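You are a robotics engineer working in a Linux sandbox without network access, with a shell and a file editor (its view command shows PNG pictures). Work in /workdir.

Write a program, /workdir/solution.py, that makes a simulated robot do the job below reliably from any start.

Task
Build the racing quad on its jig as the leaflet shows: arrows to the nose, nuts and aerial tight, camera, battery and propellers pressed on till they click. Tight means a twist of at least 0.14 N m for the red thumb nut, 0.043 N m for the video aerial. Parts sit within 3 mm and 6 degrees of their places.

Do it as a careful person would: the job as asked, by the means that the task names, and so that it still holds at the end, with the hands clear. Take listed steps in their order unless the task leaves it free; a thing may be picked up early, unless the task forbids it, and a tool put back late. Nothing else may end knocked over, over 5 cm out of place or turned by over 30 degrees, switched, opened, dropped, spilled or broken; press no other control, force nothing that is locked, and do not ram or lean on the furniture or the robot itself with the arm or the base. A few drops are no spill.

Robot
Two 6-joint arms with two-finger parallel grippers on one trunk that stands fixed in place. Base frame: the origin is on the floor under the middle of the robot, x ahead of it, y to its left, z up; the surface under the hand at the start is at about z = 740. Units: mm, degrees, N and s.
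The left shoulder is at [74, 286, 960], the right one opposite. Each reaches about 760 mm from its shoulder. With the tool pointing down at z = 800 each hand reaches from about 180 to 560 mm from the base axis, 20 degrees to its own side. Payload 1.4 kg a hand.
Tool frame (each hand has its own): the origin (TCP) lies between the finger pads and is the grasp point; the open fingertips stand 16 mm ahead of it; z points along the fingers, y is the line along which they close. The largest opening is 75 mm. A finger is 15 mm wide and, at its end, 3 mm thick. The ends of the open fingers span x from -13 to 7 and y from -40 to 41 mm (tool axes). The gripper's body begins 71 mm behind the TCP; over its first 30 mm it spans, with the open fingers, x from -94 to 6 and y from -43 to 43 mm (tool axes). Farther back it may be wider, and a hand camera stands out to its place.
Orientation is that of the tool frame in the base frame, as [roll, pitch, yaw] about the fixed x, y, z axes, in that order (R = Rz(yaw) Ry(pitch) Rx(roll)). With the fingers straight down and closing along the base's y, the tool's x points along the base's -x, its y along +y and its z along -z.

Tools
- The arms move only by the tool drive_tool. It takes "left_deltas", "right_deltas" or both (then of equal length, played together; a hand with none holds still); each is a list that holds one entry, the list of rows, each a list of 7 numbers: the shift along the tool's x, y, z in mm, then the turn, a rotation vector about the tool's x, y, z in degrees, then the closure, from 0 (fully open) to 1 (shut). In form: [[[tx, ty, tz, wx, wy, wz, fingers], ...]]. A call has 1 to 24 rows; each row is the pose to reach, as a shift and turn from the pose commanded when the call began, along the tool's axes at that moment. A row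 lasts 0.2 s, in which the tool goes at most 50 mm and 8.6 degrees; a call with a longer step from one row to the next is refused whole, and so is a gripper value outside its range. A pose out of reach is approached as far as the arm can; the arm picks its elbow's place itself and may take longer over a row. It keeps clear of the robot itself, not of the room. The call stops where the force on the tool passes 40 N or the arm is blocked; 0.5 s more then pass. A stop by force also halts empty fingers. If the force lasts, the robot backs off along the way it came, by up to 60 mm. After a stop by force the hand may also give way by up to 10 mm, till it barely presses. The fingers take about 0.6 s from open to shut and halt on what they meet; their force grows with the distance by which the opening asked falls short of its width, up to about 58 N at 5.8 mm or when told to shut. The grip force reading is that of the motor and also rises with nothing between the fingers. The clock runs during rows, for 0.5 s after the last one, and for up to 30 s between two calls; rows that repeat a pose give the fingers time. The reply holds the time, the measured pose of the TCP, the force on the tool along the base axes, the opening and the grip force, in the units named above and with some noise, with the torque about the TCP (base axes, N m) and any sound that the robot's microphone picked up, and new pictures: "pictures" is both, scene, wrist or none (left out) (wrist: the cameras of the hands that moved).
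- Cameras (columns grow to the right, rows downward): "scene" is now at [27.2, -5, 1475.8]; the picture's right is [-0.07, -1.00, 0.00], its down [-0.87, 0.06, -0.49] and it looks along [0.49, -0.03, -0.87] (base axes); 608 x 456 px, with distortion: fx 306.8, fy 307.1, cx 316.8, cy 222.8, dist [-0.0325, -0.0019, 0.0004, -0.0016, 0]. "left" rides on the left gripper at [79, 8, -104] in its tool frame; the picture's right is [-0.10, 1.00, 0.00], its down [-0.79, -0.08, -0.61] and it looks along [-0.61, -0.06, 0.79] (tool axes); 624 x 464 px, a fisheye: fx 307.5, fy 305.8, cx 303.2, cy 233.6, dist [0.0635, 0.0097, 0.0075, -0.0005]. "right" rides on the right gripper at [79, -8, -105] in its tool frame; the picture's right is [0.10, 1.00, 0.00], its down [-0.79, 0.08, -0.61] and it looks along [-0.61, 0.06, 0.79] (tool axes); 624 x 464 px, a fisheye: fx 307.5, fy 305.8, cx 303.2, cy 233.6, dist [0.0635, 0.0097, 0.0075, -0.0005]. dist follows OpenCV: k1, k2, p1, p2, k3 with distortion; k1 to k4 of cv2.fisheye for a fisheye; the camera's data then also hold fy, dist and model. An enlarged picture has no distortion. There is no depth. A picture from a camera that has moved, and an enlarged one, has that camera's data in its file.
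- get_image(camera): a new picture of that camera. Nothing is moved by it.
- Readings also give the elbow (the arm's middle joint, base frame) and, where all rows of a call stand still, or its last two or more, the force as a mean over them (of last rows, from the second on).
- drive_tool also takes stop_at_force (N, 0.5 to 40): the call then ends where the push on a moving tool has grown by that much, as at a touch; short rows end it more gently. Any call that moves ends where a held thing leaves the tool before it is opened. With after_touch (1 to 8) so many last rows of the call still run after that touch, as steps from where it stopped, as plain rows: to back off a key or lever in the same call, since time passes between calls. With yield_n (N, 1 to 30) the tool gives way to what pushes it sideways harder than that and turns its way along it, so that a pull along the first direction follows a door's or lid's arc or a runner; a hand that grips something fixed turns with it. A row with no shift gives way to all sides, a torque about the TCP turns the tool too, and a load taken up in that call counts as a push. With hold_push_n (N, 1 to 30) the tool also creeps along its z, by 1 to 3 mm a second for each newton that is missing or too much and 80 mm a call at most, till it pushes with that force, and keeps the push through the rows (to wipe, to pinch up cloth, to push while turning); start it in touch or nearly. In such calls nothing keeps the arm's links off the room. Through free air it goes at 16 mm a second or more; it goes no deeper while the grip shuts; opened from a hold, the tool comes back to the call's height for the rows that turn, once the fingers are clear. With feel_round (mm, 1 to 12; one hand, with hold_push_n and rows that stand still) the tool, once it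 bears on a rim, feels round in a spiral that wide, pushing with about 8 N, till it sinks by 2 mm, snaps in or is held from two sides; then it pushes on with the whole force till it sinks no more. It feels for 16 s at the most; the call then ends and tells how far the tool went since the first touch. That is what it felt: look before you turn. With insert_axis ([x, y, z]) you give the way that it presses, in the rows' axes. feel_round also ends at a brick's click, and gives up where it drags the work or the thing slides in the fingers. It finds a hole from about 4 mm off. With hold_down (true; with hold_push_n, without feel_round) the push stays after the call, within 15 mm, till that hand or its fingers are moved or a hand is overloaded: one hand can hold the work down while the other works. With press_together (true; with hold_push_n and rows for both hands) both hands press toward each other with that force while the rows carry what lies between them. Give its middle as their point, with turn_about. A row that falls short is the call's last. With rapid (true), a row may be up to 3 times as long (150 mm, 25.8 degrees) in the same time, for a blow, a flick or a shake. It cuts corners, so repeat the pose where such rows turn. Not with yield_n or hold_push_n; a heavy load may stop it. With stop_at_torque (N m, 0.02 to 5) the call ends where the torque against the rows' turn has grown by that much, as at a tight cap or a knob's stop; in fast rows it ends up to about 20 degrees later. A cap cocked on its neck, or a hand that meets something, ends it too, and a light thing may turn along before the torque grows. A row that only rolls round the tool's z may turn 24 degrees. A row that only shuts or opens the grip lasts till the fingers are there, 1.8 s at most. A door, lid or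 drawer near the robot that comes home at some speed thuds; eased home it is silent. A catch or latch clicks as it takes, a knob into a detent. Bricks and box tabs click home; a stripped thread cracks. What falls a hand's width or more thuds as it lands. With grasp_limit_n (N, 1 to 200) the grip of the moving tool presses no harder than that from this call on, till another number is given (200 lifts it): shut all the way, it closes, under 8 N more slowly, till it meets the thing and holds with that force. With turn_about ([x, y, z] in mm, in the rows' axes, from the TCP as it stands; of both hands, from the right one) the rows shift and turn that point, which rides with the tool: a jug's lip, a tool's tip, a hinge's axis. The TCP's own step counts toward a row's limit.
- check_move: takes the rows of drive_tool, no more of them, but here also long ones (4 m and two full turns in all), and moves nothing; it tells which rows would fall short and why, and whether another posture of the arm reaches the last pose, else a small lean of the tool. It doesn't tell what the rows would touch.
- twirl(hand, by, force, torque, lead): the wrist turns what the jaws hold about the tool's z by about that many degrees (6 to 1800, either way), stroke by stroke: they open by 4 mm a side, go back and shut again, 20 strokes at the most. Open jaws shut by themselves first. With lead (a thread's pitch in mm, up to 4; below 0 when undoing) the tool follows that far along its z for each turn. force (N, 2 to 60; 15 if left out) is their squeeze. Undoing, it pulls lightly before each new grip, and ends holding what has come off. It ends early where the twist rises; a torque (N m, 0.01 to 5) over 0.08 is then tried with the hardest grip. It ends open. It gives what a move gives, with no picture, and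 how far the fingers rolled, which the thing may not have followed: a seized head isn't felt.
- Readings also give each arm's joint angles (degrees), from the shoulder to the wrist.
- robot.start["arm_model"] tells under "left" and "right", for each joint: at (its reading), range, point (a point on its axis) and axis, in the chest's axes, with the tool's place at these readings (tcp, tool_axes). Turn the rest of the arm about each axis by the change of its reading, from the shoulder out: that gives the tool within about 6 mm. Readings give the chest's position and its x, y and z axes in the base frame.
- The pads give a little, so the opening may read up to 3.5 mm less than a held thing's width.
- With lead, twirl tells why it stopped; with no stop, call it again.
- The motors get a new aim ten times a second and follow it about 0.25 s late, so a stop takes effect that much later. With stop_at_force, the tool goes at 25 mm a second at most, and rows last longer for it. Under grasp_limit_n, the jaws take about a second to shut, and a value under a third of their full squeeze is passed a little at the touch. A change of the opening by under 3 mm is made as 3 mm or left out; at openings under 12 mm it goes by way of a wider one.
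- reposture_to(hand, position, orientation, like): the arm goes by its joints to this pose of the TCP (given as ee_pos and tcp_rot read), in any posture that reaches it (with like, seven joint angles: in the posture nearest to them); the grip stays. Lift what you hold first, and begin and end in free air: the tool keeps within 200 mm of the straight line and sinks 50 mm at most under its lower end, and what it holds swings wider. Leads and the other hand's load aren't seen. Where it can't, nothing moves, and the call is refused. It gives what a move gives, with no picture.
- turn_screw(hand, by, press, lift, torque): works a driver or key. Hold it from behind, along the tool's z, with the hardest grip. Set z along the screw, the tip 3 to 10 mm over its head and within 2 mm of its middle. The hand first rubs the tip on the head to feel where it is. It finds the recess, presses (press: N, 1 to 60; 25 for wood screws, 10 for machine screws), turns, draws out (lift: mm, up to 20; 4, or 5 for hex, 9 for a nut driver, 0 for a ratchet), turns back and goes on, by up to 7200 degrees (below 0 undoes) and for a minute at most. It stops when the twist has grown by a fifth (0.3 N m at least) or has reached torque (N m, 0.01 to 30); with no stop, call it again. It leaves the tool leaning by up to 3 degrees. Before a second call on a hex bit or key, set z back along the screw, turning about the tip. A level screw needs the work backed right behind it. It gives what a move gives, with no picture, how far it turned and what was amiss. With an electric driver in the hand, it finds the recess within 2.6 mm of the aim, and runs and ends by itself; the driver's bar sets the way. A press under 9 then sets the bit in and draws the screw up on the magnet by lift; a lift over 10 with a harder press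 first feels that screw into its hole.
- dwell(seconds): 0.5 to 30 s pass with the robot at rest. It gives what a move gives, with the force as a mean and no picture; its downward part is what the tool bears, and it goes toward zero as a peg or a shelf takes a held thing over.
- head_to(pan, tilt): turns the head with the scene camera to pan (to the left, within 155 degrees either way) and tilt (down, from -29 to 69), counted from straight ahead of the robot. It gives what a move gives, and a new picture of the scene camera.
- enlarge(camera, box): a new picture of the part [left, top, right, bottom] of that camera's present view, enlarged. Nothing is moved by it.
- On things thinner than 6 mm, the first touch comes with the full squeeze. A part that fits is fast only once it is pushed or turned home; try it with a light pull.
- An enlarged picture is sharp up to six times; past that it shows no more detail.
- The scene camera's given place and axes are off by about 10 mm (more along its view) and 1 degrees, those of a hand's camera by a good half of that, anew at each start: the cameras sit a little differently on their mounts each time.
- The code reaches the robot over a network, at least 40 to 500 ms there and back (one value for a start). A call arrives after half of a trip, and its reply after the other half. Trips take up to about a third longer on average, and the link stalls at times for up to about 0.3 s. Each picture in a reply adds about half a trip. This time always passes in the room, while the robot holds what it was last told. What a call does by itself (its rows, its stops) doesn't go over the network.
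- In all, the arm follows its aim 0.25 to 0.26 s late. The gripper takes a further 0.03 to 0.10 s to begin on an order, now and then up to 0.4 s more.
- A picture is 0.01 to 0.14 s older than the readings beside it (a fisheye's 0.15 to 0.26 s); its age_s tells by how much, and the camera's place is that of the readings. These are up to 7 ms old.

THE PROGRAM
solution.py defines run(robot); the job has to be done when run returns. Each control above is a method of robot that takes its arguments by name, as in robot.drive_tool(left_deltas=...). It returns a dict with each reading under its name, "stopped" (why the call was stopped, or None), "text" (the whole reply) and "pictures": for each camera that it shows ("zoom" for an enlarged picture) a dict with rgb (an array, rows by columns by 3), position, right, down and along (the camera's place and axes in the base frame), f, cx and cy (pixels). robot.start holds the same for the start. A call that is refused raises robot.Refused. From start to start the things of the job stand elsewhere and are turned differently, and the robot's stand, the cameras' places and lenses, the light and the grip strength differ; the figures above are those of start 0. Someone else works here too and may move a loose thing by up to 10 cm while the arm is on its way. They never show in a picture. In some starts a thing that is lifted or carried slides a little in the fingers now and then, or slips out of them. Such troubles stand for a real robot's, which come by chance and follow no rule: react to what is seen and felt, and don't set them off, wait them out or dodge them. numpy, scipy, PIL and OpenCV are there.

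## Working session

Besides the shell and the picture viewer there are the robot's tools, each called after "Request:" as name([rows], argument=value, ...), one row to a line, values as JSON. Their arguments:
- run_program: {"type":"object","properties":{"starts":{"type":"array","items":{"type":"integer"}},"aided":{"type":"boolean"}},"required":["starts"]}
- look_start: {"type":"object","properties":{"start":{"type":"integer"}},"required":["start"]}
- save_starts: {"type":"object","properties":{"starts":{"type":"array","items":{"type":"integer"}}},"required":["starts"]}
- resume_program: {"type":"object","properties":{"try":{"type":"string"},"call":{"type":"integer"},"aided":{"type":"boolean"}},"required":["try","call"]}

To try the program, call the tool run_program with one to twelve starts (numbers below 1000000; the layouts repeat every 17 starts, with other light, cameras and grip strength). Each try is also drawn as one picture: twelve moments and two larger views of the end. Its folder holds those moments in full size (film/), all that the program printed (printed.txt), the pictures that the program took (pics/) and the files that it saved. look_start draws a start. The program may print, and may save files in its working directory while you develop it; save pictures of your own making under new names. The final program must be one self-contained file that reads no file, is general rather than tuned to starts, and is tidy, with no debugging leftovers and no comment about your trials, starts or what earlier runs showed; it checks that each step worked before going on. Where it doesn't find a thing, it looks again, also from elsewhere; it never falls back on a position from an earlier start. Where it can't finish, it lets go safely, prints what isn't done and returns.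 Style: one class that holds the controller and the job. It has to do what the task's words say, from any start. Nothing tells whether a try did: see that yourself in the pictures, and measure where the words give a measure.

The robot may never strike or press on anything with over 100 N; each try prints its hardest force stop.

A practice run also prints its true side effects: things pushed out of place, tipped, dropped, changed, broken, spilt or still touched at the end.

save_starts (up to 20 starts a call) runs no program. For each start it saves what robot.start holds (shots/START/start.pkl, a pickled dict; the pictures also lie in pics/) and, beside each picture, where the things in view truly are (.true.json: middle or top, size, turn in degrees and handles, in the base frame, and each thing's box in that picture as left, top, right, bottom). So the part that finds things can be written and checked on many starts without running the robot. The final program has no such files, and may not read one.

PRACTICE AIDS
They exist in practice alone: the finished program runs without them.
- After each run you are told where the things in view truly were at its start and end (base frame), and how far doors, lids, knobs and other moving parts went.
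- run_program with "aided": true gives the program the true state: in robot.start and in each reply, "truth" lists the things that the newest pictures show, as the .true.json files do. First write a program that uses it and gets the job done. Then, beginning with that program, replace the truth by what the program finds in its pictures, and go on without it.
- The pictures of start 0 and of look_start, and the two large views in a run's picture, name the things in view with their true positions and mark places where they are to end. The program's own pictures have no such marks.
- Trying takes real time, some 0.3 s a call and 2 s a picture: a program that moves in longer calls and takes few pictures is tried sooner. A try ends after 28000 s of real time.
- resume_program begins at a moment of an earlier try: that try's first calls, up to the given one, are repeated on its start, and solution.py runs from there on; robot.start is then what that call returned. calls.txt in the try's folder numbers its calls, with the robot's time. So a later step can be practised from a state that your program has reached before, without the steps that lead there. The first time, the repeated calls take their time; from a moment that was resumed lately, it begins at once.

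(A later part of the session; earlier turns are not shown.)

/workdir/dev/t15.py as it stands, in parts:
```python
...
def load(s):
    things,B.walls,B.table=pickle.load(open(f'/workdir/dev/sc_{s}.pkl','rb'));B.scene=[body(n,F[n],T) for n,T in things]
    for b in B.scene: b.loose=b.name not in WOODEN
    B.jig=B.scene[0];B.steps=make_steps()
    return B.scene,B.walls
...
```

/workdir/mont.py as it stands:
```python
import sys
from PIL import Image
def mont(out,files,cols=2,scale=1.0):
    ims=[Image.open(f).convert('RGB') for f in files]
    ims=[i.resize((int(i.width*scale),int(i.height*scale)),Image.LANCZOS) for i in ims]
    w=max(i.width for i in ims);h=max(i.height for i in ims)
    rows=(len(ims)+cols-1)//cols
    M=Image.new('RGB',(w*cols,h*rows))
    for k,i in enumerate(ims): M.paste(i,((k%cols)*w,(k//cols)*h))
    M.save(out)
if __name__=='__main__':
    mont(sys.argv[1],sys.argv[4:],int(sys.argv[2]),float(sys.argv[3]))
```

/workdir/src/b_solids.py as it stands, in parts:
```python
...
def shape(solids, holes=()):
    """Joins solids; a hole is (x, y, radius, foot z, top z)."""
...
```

Request:
run_program(starts=[37,38,39,40])

```text
start 37: the program ran to its end; ended at 2024 s after 930 calls; force stops 0; side effects: none; picture: runs/037_start37/film.png
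truly, at the start (base frame, mm): bottom plate middle [313.0, -206.0, 782.0], turned -90.0 degrees; green motor arm middle [310.0, 36.0, 755.0], turned -135.0 degrees; green motor arm middle [401.0, 223.0, 755.0], turned 109.0 degrees; purple motor arm middle [352.0, 219.0, 755.0], turned 89.0 degrees; purple motor arm middle [472.0, 240.0, 755.0], turned 90.0 degrees; red speed controller board middle [391.0, -369.0, 746.0], turned -160.0 degrees; blue flight controller board middle [324.0, -30.0, 746.0], turned -113.0 degrees; yellow video transmitter board middle [481.0, -145.0, 746.0], turned 48.0 degrees; top plate middle [398.0, -205.0, 759.0], turned -90.0 degrees; spacer sleeve middle [565.0, -135.0, 767.0], turned -90.0 degrees; spacer sleeve middle [565.0, -190.0, 767.0], turned -90.0 degrees; green push-on propeller middle [454.0, 363.0, 745.0], turned -103.0 degrees; green push-on propeller middle [306.0, 352.0, 745.0], turned -70.0 degrees; purple push-on propeller middle [426.0, 372.0, 745.0], turned -89.0 degrees; purple push-on propeller middle [333.0, 429.0, 745.0], turned -102.0 degrees; red thumb nut middle [269.0, -339.0, 747.0], turned 157.0 degrees
truly, at the end (base frame, mm): bottom plate middle [450.0, 33.0, 790.0], turned -90.0 degrees; green motor arm middle [403.0, 82.0, 780.0], turned 135.0 degrees; green motor arm middle [497.0, -12.0, 780.0], turned -45.0 degrees; purple motor arm middle [403.0, -11.0, 780.0], turned -135.0 degrees; purple motor arm middle [497.0, 82.0, 780.0], turned 45.0 degrees; red speed controller board middle [450.0, 35.0, 775.0], turned -90.0 degrees; blue flight controller board middle [450.0, 35.0, 787.0], turned -90.0 degrees; yellow video transmitter board middle [450.0, 35.0, 799.0], turned -90.0 degrees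; top plate middle [450.0, 35.0, 812.0], turned -90.0 degrees; spacer sleeve middle [451.0, 87.0, 785.0], turned -61.0 degrees; spacer sleeve middle [450.0, -17.0, 785.0], turned 84.0 degrees; green push-on propeller middle [524.0, -39.0, 791.0], turned 135.0 degrees; green push-on propeller middle [375.0, 109.0, 791.0], turned -45.0 degrees; purple push-on propeller middle [376.0, -38.0, 791.0], turned -135.0 degrees; purple push-on propeller middle [524.0, 109.0, 791.0], turned -135.0 degrees; red thumb nut middle [450.0, 87.0, 815.0], turned -42.0 degrees
Looking again: the yellow board does not lie as expected.
The quad is built.

start 38: the program ran to its end; ended at 2097 s after 918 calls; force stops 0; side effects: none; picture: runs/037_start38/film.png
truly, at the start (base frame, mm): bottom plate middle [348.0, -171.0, 782.0], turned -90.0 degrees; green motor arm middle [368.0, 110.0, 755.0], turned -105.0 degrees; green motor arm middle [425.0, 275.0, 755.0], turned 97.0 degrees; purple motor arm middle [372.0, 274.0, 755.0], turned 89.0 degrees; purple motor arm middle [490.0, 247.0, 755.0], turned 81.0 degrees; red speed controller board middle [311.0, -20.0, 746.0], turned 43.0 degrees; blue flight controller board middle [502.0, -297.0, 746.0], turned -20.0 degrees; yellow video transmitter board middle [489.0, -61.0, 746.0], turned -85.0 degrees; top plate middle [433.0, -169.0, 759.0], turned -90.0 degrees; spacer sleeve middle [600.0, -99.0, 767.0], turned -90.0 degrees; spacer sleeve middle [600.0, -154.0, 767.0], turned -90.0 degrees; green push-on propeller middle [521.0, 408.0, 745.0], turned -106.0 degrees; green push-on propeller middle [346.0, 422.0, 745.0], turned -103.0 degrees; purple push-on propeller middle [464.0, 451.0, 745.0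], turned -56.0 degrees; purple push-on propeller middle [321.0, 411.0, 745.0], turned -81.0 degrees; red thumb nut middle [569.0, -181.0, 747.0], turned 177.0 degrees
truly, at the end (base frame, mm): bottom plate middle [485.0, 70.0, 790.0], turned -90.0 degrees; green motor arm middle [533.0, 24.0, 780.0], turned -44.0 degrees; green motor arm middle [438.0, 118.0, 780.0], turned 135.0 degrees; purple motor arm middle [531.0, 118.0, 780.0], turned 45.0 degrees; purple motor arm middle [439.0, 24.0, 780.0], turned -134.0 degrees; red speed controller board middle [485.0, 71.0, 775.0], turned -90.0 degrees; blue flight controller board middle [485.0, 71.0, 787.0], turned -90.0 degrees; yellow video transmitter board middle [485.0, 71.0, 799.0], turned -90.0 degrees; top plate middle [485.0, 71.0, 812.0], turned -90.0 degrees; spacer sleeve middle [485.0, 123.0, 785.0], turned -68.0 degrees; spacer sleeve middle [484.0, 19.0, 785.0], turned -32.0 degrees; green push-on propeller middle [411.0, 145.0, 791.0], turned 138.0 degrees; green push-on propeller middle [560.0, -2.0, 791.0], turned 135.0 degrees; purple push-on propeller middle [558.0, 145.0, 791.0], turned -131.0 degrees; purple push-on propeller middle [412.0, -4.0, 791.0], turned 46.0 degrees; red thumb nut middle [485.0, 19.0, 815.0], turned -133.0 degrees
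Looking again: the fingers did not get round the nut.
Looking again: the fingers did not get round the nut.
The quad is built.

start 39: the program ran to its end; ended at 1904 s after 904 calls; force stops 0; side effects: none; picture: runs/037_start39/film.png
truly, at the start (base frame, mm): bottom plate middle [338.0, -336.0, 777.0], turned 141.0 degrees; green motor arm middle [267.0, 221.0, 755.0], turned 66.0 degrees; green motor arm middle [411.0, 251.0, 755.0], turned 84.0 degrees; purple motor arm middle [316.0, 276.0, 755.0], turned 90.0 degrees; purple motor arm middle [450.0, 275.0, 755.0], turned 112.0 degrees; red speed controller board middle [337.0, -291.0, 746.0], turned 122.0 degrees; blue flight controller board middle [464.0, -236.0, 746.0], turned -65.0 degrees; yellow video transmitter board middle [288.0, 43.0, 746.0], turned -95.0 degrees; top plate middle [362.0, -169.0, 759.0], turned -90.0 degrees; spacer sleeve middle [529.0, -99.0, 767.0], turned -90.0 degrees; spacer sleeve middle [529.0, -154.0, 767.0], turned -90.0 degrees; green push-on propeller middle [459.0, 475.0, 745.0], turned 95.0 degrees; green push-on propeller middle [286.0, 446.0, 745.0], turned -85.0 degrees; purple push-on propeller middle [366.0, 429.0, 745.0], turned -80.0 degrees; purple push-on propeller middle [251.0, 419.0, 745.0], turned -78.0 degrees; red thumb nut middle [463.0, -325.0, 747.0], turned -19.0 degrees
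truly, at the end (base frame, mm): bottom plate middle [414.0, 69.0, 790.0], turned -90.0 degrees; green motor arm middle [367.0, 118.0, 780.0], turned 134.0 degrees; green motor arm middle [462.0, 24.0, 780.0], turned -43.0 degrees; purple motor arm middle [462.0, 117.0, 780.0], turned 44.0 degrees; purple motor arm middle [368.0, 23.0, 780.0], turned -135.0 degrees; red speed controller board middle [414.0, 70.0, 775.0], turned -90.0 degrees; blue flight controller board middle [415.0, 70.0, 787.0], turned -90.0 degrees; yellow video transmitter board middle [415.0, 70.0, 799.0], turned -90.0 degrees; top plate middle [415.0, 71.0, 812.0], turned -90.0 degrees; spacer sleeve middle [415.0, 123.0, 785.0], turned -66.0 degrees; spacer sleeve middle [414.0, 19.0, 785.0], turned -82.0 degrees; green push-on propeller middle [340.0, 145.0, 791.0], turned 135.0 degrees; green push-on propeller middle [490.0, -3.0, 791.0], turned 135.0 degrees; purple push-on propeller middle [489.0, 144.0, 791.0], turned 46.0 degrees; purple push-on propeller middle [340.0, -3.0, 791.0], turned 45.0 degrees; red thumb nut middle [414.0, 122.0, 815.0], turned 90.0 degrees
Looking again: the fingers did not get round the purple arm.
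The quad is built.

start 40: the program ran to its end; ended at 2034 s after 938 calls; force stops 0; side effects: none; picture: runs/037_start40/film.png
truly, at the start (base frame, mm): bottom plate middle [285.0, -185.0, 778.0], turned -44.0 degrees; green motor arm middle [277.0, 222.0, 755.0], turned 69.0 degrees; green motor arm middle [359.0, 345.0, 755.0], turned 99.0 degrees; purple motor arm middle [296.0, 367.0, 755.0], turned 107.0 degrees; purple motor arm middle [433.0, 349.0, 755.0], turned 121.0 degrees; red speed controller board middle [287.0, 74.0, 746.0], turned -21.0 degrees; blue flight controller board middle [323.0, 12.0, 746.0], turned -60.0 degrees; yellow video transmitter board middle [258.0, -265.0, 746.0], turned -126.0 degrees; top plate middle [362.0, -99.0, 759.0], turned -90.0 degrees; spacer sleeve middle [529.0, -28.0, 767.0], turned -90.0 degrees; spacer sleeve middle [529.0, -83.0, 767.0], turned -90.0 degrees; green push-on propeller middle [435.0, 514.0, 745.0], turned -90.0 degrees; green push-on propeller middle [317.0, 486.0, 745.0], turned -92.0 degrees; purple push-on propeller middle [383.0, 499.0, 745.0], turned -80.0 degrees; purple push-on propeller middle [260.0, 493.0, 745.0], turned -89.0 degrees; red thumb nut middle [391.0, 35.0, 747.0], turned 96.0 degrees
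truly, at the end (base frame, mm): bottom plate middle [414.0, 140.0, 790.0], turned -90.0 degrees; green motor arm middle [461.0, 94.0, 780.0], turned -45.0 degrees; green motor arm middle [367.0, 189.0, 780.0], turned 134.0 degrees; purple motor arm middle [461.0, 188.0, 780.0], turned 45.0 degrees; purple motor arm middle [367.0, 94.0, 780.0], turned -135.0 degrees; red speed controller board middle [414.0, 142.0, 775.0], turned -90.0 degrees; blue flight controller board middle [414.0, 142.0, 787.0], turned -90.0 degrees; yellow video transmitter board middle [414.0, 142.0, 799.0], turned -90.0 degrees; top plate middle [414.0, 141.0, 812.0], turned -90.0 degrees; spacer sleeve middle [414.0, 193.0, 785.0], turned 2.0 degrees; spacer sleeve middle [414.0, 89.0, 785.0], turned -32.0 degrees; green push-on propeller middle [341.0, 216.0, 791.0], turned 135.0 degrees; green push-on propeller middle [489.0, 68.0, 791.0], turned 134.0 degrees; purple push-on propeller middle [340.0, 67.0, 791.0], turned -137.0 degrees; purple push-on propeller middle [488.0, 215.0, 791.0], turned -136.0 degrees; red thumb nut middle [414.0, 193.0, 815.0], turned -51.0 degrees
Looking again: the camera did not go on.
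Looking again: the green propeller does not lie as expected.
Looking again: the battery did not click.
The quad is built.
```

```bash
cd /workdir; ls runs/037_start37 runs/037_start37/film; cat runs/037_start40/printed.txt; tail -5 runs/037_start40/calls.txt; grep -n -i "twirl\|torque" runs/037_start40/calls.txt | tail -5
```

```text
runs/037_start37:
calls.txt
film
film.png
pics
printed.txt
solution.py

runs/037_start37/film:
00_0s.png
01_66s.png
02_126s.png
03_208s.png
04_327s.png
05_489s.png
06_671s.png
07_878s.png
08_1083s.png
09_1333s.png
10_1649s.png
11_2024s.png
Looking again: the camera did not go on.
Looking again: the green propeller does not lie as expected.
Looking again: the battery did not click.
The quad is built.
934 2025.3 s drive_tool
935 2026.8 s drive_tool
936 2027.0 s enlarge
937 2029.3 s drive_tool
938 2033.5 s drive_tool
```

View /workdir/runs/037_start40/film.png

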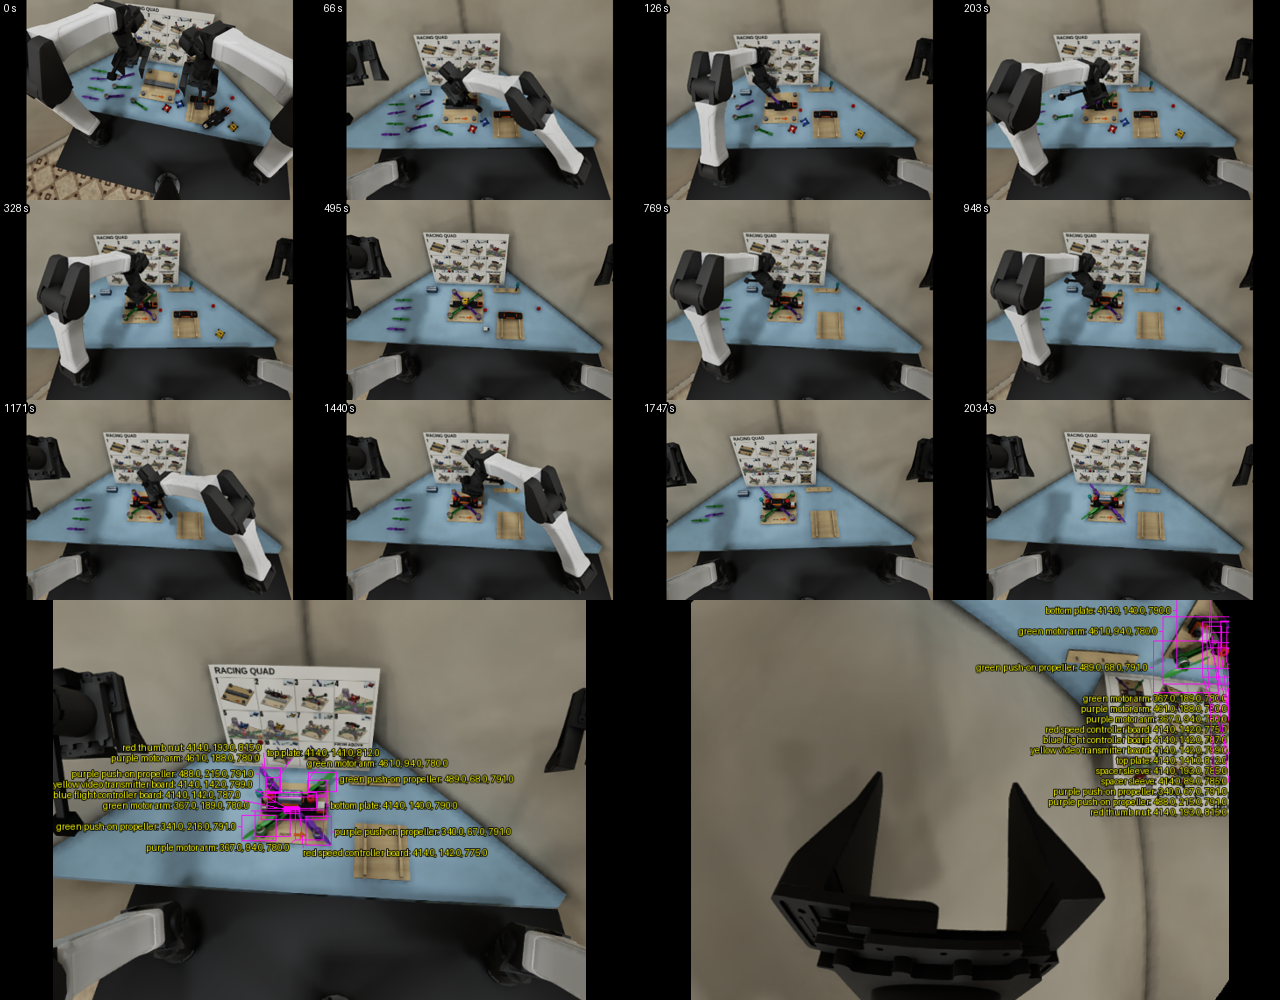

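```bash
cd /workdir && for s in 37 38 39 40; do ls runs/037_start$s/pics | grep png | tail -4 | tr '\n' ' '; echo; done; python - <<'E'
import glob,cv2,numpy as np
rows=[]
for s in (37,38,39,40):
    f=sorted(glob.glob(f'runs/037_start{s}/pics/*.png'),key=lambda p:int(p.split('/')[-1].split('_')[0]))
    ims=[cv2.resize(cv2.imread(p),(440,400),interpolation=cv2.INTER_AREA) for p in f[-2:]]
    e=cv2.imread(sorted(glob.glob(f'runs/037_start{s}/film/*.png'))[-1]);h,w=e.shape[:2]
    ims.append(cv2.resize(e[int(h*.33):int(h*.68),int(w*.35):int(w*.65)],(440,400),interpolation=cv2.INTER_CUBIC))
    rows.append(np.hstack(ims))
cv2.imwrite('/tmp/end37.png',np.vstack(rows))
E
```

```text
985_zoom.png 987_zoom.png 989_zoom.png 993_zoom.png 
971_zoom.png 973_zoom.png 975_zoom.png 979_zoom.png 
958_zoom.png 960_zoom.png 962_zoom.png 966_zoom.png 
989_zoom.png 991_zoom.png 994_zoom.png 998_zoom.png 
```

View /tmp/end37.png

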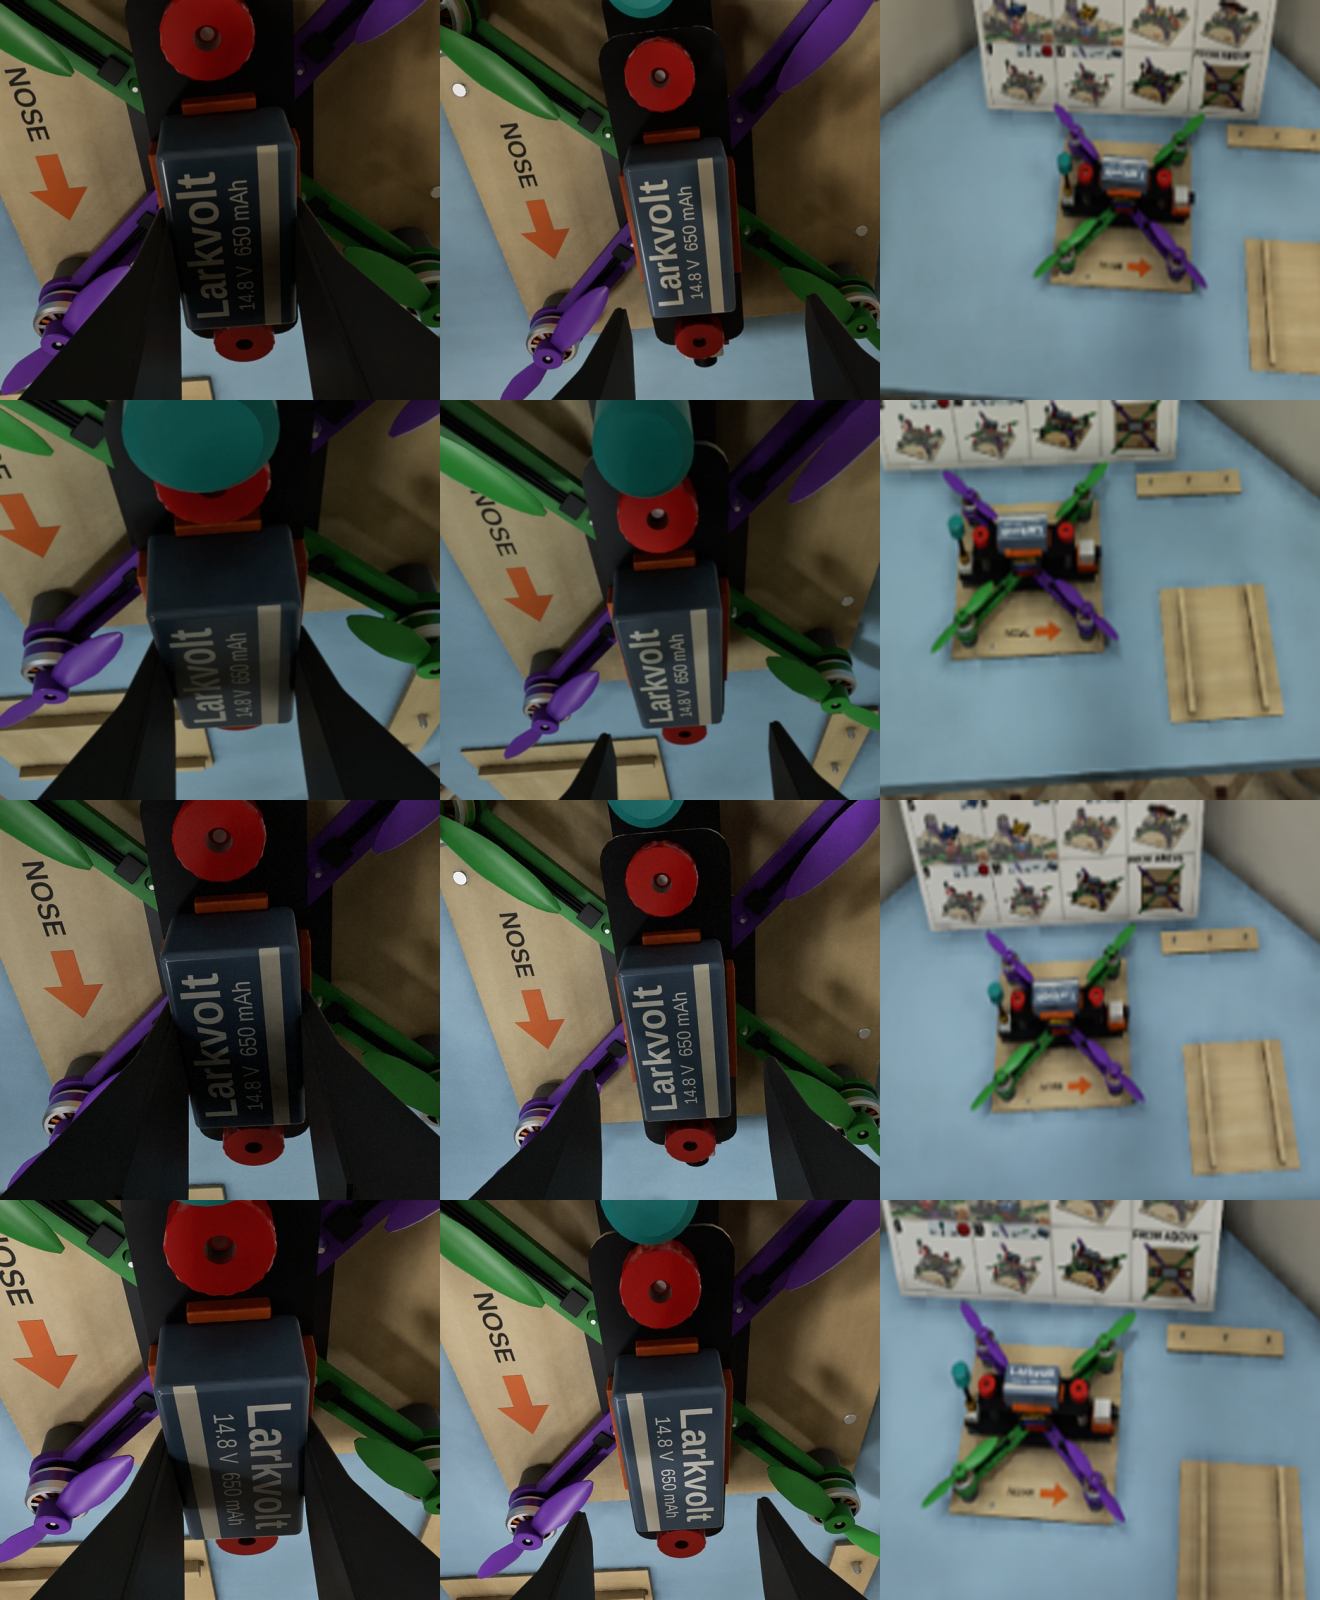

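```bash
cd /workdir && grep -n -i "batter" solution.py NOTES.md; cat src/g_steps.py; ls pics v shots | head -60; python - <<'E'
import json,glob
for f in sorted(glob.glob('shots/*/pics/*scene*.true.json'))[:17]:
    d=json.load(open(f))
    L=d if isinstance(d,list) else d.get('things',d)
    for t in L:
        if 'batter' in str(t): print(f.split('/')[1],t)
E
```

```text
solution.py:343:def battery_shape():
solution.py:372:            "aerial": aerial_shape(), "camera": camera_shape(), "battery": battery_shape(),
solution.py:829:    ("battery", 1, WHITE, 360, [0], []), ("aerial", 1, TEAL, 0, [0, 6], [(86.7, 0)]),
solution.py:1270:            "battery": grasps_at((0, 0, 18), [0], 31, 11.5) + grasps_at((0, 0, 18), [90], 59.8, 11.5, 1)}
solution.py:1543:            [seat_for("battery", top, 0, 0, 2, 0, 11, "click")]]
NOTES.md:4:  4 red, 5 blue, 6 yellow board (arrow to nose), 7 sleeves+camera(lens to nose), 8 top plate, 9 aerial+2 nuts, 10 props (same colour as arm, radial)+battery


# ---------------------------------------------------------------- the leaflet's steps
# A seat names a part, the seat whose part carries it (none for the jig), its pose on that part, how far
# above that pose it meets its guides, how it is made fast, and how far along x the hand
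# leans to slide it down a wall.  The seats of a step are filled in any order.

def seat_for(name, base, x, y, z, yaw, guide_top, fastening=None, lean=0.0):
    return Record(name=name, base=base, T=flat(x, y, z, yaw), entry=guide_top - z, fastening=fastening, lean=lean,
                  swings=base is not None and base.name.endswith("arm"), part=None, begun=False)


def make_steps():
    plate = seat_for("bottom plate", None, 0, 0, 22, 0, 30.4)
    arms = [seat_for("green arm" if i == j else "purple arm", plate, STACK * i, STACK * j, 2.5, np.degrees(np.arctan2(j, i)), 43.1)
            for i, j in CORNERS]
    top = seat_for("top plate", plate, 0, 0, 44.5, 0, 56.8)
    return [[plate], arms,
            *[[seat_for(f"{colour} board", plate, 0, 0, 7.5 + 12 * k, 0, 43.1)] for k, colour in enumerate(("red", "blue", "yellow"))],
            [seat_for("camera", plate, 77.1, 0, 2.5, 0, 16.2, "click", -5.0)],
            [seat_for("sleeve", plate, STUD * i, 0, 2.5, 0, 56.8) for i in (-1, 1)], [top],
            [seat_for("nut", plate, STUD * i, 0, 46.5, 0, 56.8, "thread") for i in (-1, 1)],
            [seat_for("aerial", plate, SOCKET, 0, 14.5, 0, 23.6, "thread")],
            [seat_for(arm.name.replace("arm", "propeller"), arm, MOTOR, 0, 20, 0, 30, "click") for arm in arms],
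            [seat_for("battery", top, 0, 0, 2, 0, 11, "click")]]
pics:

shots:
0
1
10
11
12
13
14
15
16
2
3
4
5
6
7
8
9

v:
V1.py
V2.py
a.png
a.txt
b.png
b.txt
c.png
d.png
dry.txt
look102.pkl
look105.pkl
look1095.pkl
look1114.pkl
look1127.pkl
look1148.pkl
look1152.pkl
look1167.pkl
look1172.pkl
look1184.pkl
look119.pkl
look1200.pkl
look1219.pkl
look123.pkl
look1237.pkl
look1253.pkl
look1270.pkl
look1286.pkl
look1303.pkl
look1319.pkl
look139.pkl
look143.pkl
look157.pkl
look160.pkl
look177.pkl
look180.pkl
look210.pkl
look214.pkl
look228.pkl
```

```bash
cd /workdir && ls runs | head -40; ls runs/001*/pics runs/002*/pics 2>/dev/null | head -60
```

```text
002_start1
003_start0
004_start0
004_start1
004_start10
004_start11
004_start2
004_start3
004_start4
004_start5
004_start6
004_start7
004_start8
004_start9
005_start9
006_start10
007_start0
007_start3
008_start11
008_start12
008_start13
008_start14
009_start0
009_start1
009_start10
009_start11
009_start12
009_start13
009_start14
009_start15
009_start2
009_start3
009_start4
009_start5
009_start6
009_start7
009_start8
009_start9
010_start0
010_start12
runs/002_start1/pics:
000_left.json
000_left.png
000_right.json
000_right.png
000_scene.json
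000_scene.png
```

```bash
cd /workdir && ls runs/003_start0/pics runs/004_start0/pics | tr '\n' ' '; sed -n 335,385p solution.py; grep -n "symmetr\|def alike_poses" -A3 solution.py | head -90
```

```text
runs/003_start0/pics: 000_left.json 000_left.png 000_right.json 000_right.png 000_scene.json 000_scene.png 001_left.json 001_left.png 001_right.json 001_right.png 001_scene.json 001_scene.png 002_scene.json 002_scene.png 003_zoom.json 003_zoom.png 004_zoom.json 004_zoom.png 005_zoom.json 005_zoom.png 006_zoom.json 006_zoom.png 007_zoom.json 007_zoom.png 008_zoom.json 008_zoom.png 009_zoom.json 009_zoom.png 010_zoom.json 010_zoom.png  runs/004_start0/pics: 000_left.json 000_left.png 000_right.json 000_right.png 000_scene.json 000_scene.png 002_scene.json 002_scene.png 003_zoom.json 003_zoom.png 004_zoom.json 004_zoom.png 005_zoom.json 005_zoom.png 006_zoom.json 006_zoom.png                   lathed(0, 0, [(8.9, z1), (8.9, 66.6), (7.1, 68.6)], TEAL)])


def camera_shape():
    lens = moved(disc(0, 0, 5.9, 9.6, 18.2, BLACK, 0.5), pose((0, 0, 18.1), turn("y", 90)))
    return shape([box(-9.6, 9.6, -9.6, 9.6, 0, 26.3, WHITE, 1.2), lens])


def battery_shape():
    l, w, z = 29.9, 15.5, 26
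    return shape([box(-l, l, -w, w, 0, z, SLATE, 1.8), box(1.5 - l, l - 1.5, -10.9, -6.4, z - 0.3, z + 0.05, WHITE)])


def propeller_shape(colour, twist):
    stations = [(6, 3.2, 2.6), (14.9, 5.9, 2.9), (25.5, 6.9, 2.6),
                (39.4, 5.6, 1.6), (51.1, 1.3, 0.3)]
    blade = faceted([(x, w * i, 4.7 + h * i * twist + k) for x, w, h in stations for i in (-1, 1) for k in (-0.2, 0.2)], colour)
    return shape([disc(0, 0, 7, 0, 10, colour, 0.4), blade, moved(blade, flat(0, 0, 0, 180))], [(0, 0, 2.5, 0, 10)])


def tray_shape():
    return shape([box(-70, 70, -75, 75, 0, 4, WOOD, 0.5), *[box(x - 3.4, x + 3.4, -70, 70, 4, 14, WOOD, 0.5) for x in (-46.6, 46.6)]])


def rack_shape():
    return shape([box(-75, 75, -16, 16, 0, 6, WOOD, 0.5)])


def leaflet_shape():
    return shape([moved(box(0, 3, -205, 205, 0, 285, WHITE), pose(rotation=turn("y", LEAFLET_LEAN)))])


def make_forms():
    return {"jig": jig_shape(), "bottom plate": bottom_plate_shape(), "top plate": top_plate_shape(),
            "green arm": arm_shape(GREEN), "purple arm": arm_shape(PURPLE),
            "red board": board_shape(RED, WHITE), "blue board": board_shape(BLUE, WHITE),
            "yellow board": board_shape(YELLOW, BLACK), "sleeve": sleeve_shape(), "nut": nut_shape(),
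            "aerial": aerial_shape(), "camera": camera_shape(), "battery": battery_shape(),
            "green propeller": propeller_shape(GREEN, 1), "purple propeller": propeller_shape(PURPLE, -1),
            "tray": tray_shape(), "rack": rack_shape(), "leaflet": leaflet_shape()}


# ---------------------------------------------------------------- the robot's hand

# A finger's sections in the tool frame: z, back x, inner y, and the thickness in front and behind.
FINGER = np.array([(16, -6.2, 0, 2.7, 2.2), (-9.3, -27.1, 0.2, 7.1, 7.1), (-40, -56, 2.5, 19.4, 17.7), (-56, -90, 3, 24, 24)])


def hand_shape(opening):
    """The fingers and their rail."""
    rings = [[(6, inner, z), (6, front, z), (x, back, z), (x, inner, z)] for z, x, inner, front, back in FINGER]
1290:def alike_poses(name, T):
1291-    """The poses in which a part is the same as in T."""
1292-    return np.array([T @ flat(0, 0, 0, yaw) for yaw in range(0, 360, KINDS[name].period or 15)])
1293-
```

```bash
cd /workdir && sed -n 815,840p solution.py; python mont.py /tmp/leaf.png 4 0.6 runs/003_start0/pics/00[3-9]_zoom.png runs/003_start0/pics/010_zoom.png
```

```text
CREDIT[np.ix_(PALE, PALE)] = 0.4 + 0.6 * np.eye(3)
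CREDIT[PALE, TABLE] = -0.5
CREDIT[1, 3:5] = 0.4  # the plates may cover the wood

# Each kind's number, its chief colour, the turn after which it looks the same, the heights it may
# stand on, and the attitudes (roll, pitch) in which it may rest besides upright.
ON_ITS_SIDES, UPSIDE_DOWN = [(90, 0), (-90, 0)], [(180, 0)]
KINDS = {name: Record(count=count, colour=colour, period=period, heights=heights, attitudes=attitudes)
         for name, count, colour, period, heights, attitudes in [
    ("jig", 1, WOOD, 360, [0], []), ("tray", 1, WOOD, 180, [0], []), ("rack", 1, WOOD, 180, [0], []),
    ("top plate", 1, BLACK, 180, [0, 14], []), ("bottom plate", 1, BLACK, 360, [0, 14], []),
    ("green arm", 2, GREEN, 360, [0], []), ("purple arm", 2, PURPLE, 360, [0], []),
    ("red board", 1, RED, 360, [0], []), ("blue board", 1, BLUE, 360, [0], []), ("yellow board", 1, YELLOW, 360, [0], []),
    ("green propeller", 2, GREEN, 180, [0], []), ("purple propeller", 2, PURPLE, 180, [0], []),
    ("battery", 1, WHITE, 360, [0], []), ("aerial", 1, TEAL, 0, [0, 6], [(86.7, 0)]),
    ("nut", 2, RED, 0, [0], [(90, 0), (180, 0), (57, 0)]),
    ("camera", 1, WHITE, 360, [0], ON_ITS_SIDES + UPSIDE_DOWN + [(0, -90)]), ("sleeve", 2, WHITE, 0, [0, 6], [(90, 0)])]}
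WOODEN, BOARDS = ("jig", "tray", "rack"), ("red board", "blue board", "yellow board")
REVERSIBLE = ("sleeve", "green propeller", "purple propeller")
GLOSSY = {"nut": 0.74}  # the share of a thing that is sure to show its colour

# The turns about x and z after which a thing looks nearly the same.
TWINS = {"jig": [(0, 180)], "camera": [(180, 0)], "nut": [(180, 0)], **dict.fromkeys(BOARDS, [(0, 90), (0, 180), (0, 270)])}


def nearest_colour(tones):
```

View /tmp/leaf.png

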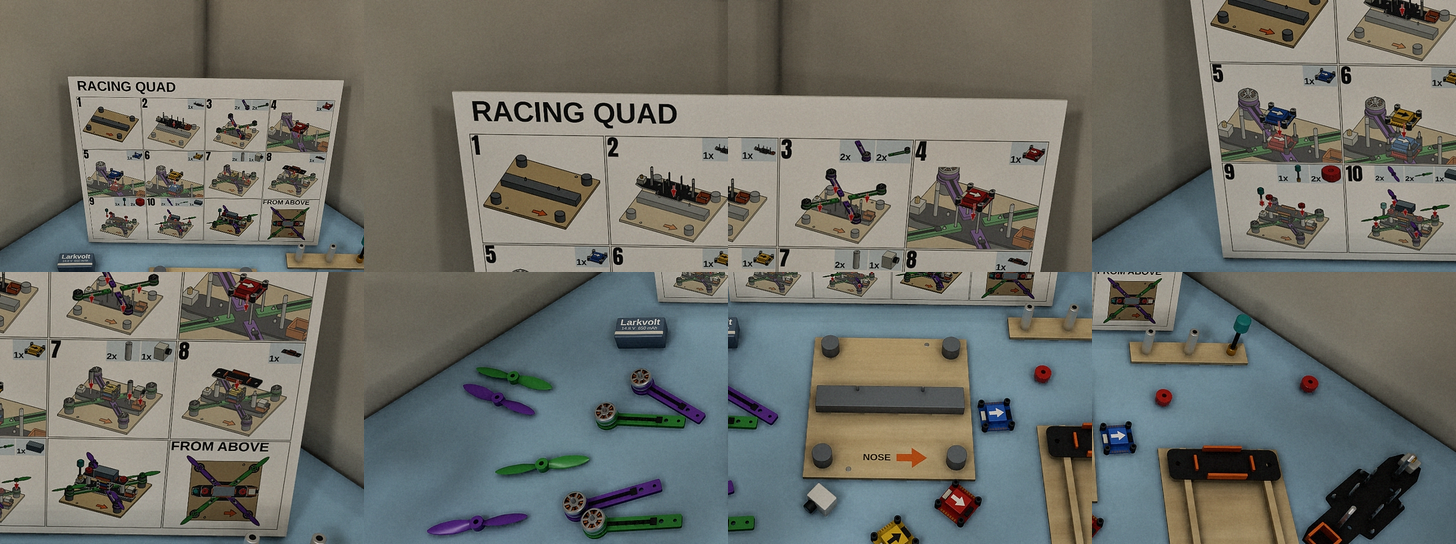

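```bash
cd /workdir && python - <<'E'
import cv2,glob,numpy as np
a=cv2.imread('runs/003_start0/pics/007_zoom.png');h,w=a.shape[:2]
c=cv2.resize(a[int(h*.58):int(h*.97),0:int(w*.8)],None,fx=2.8,fy=2.8,interpolation=cv2.INTER_CUBIC)
cv2.imwrite('/tmp/leaf2.png',c)
f=sorted(glob.glob('runs/037_start40/pics/*.png'),key=lambda p:int(p.split('/')[-1].split('_')[0]))[-36:]
ims=[]
for p in f:
    i=cv2.resize(cv2.imread(p),(250,230),interpolation=cv2.INTER_AREA);cv2.putText(i,p.split('/')[-1][:-4],(3,14),0,.5,(0,255,255),1);ims.append(i)
cv2.imwrite('/tmp/bat40.png',np.vstack([np.hstack(ims[k:k+6]) for k in range(0,36,6)]))
E
```

```text
(no output)
```

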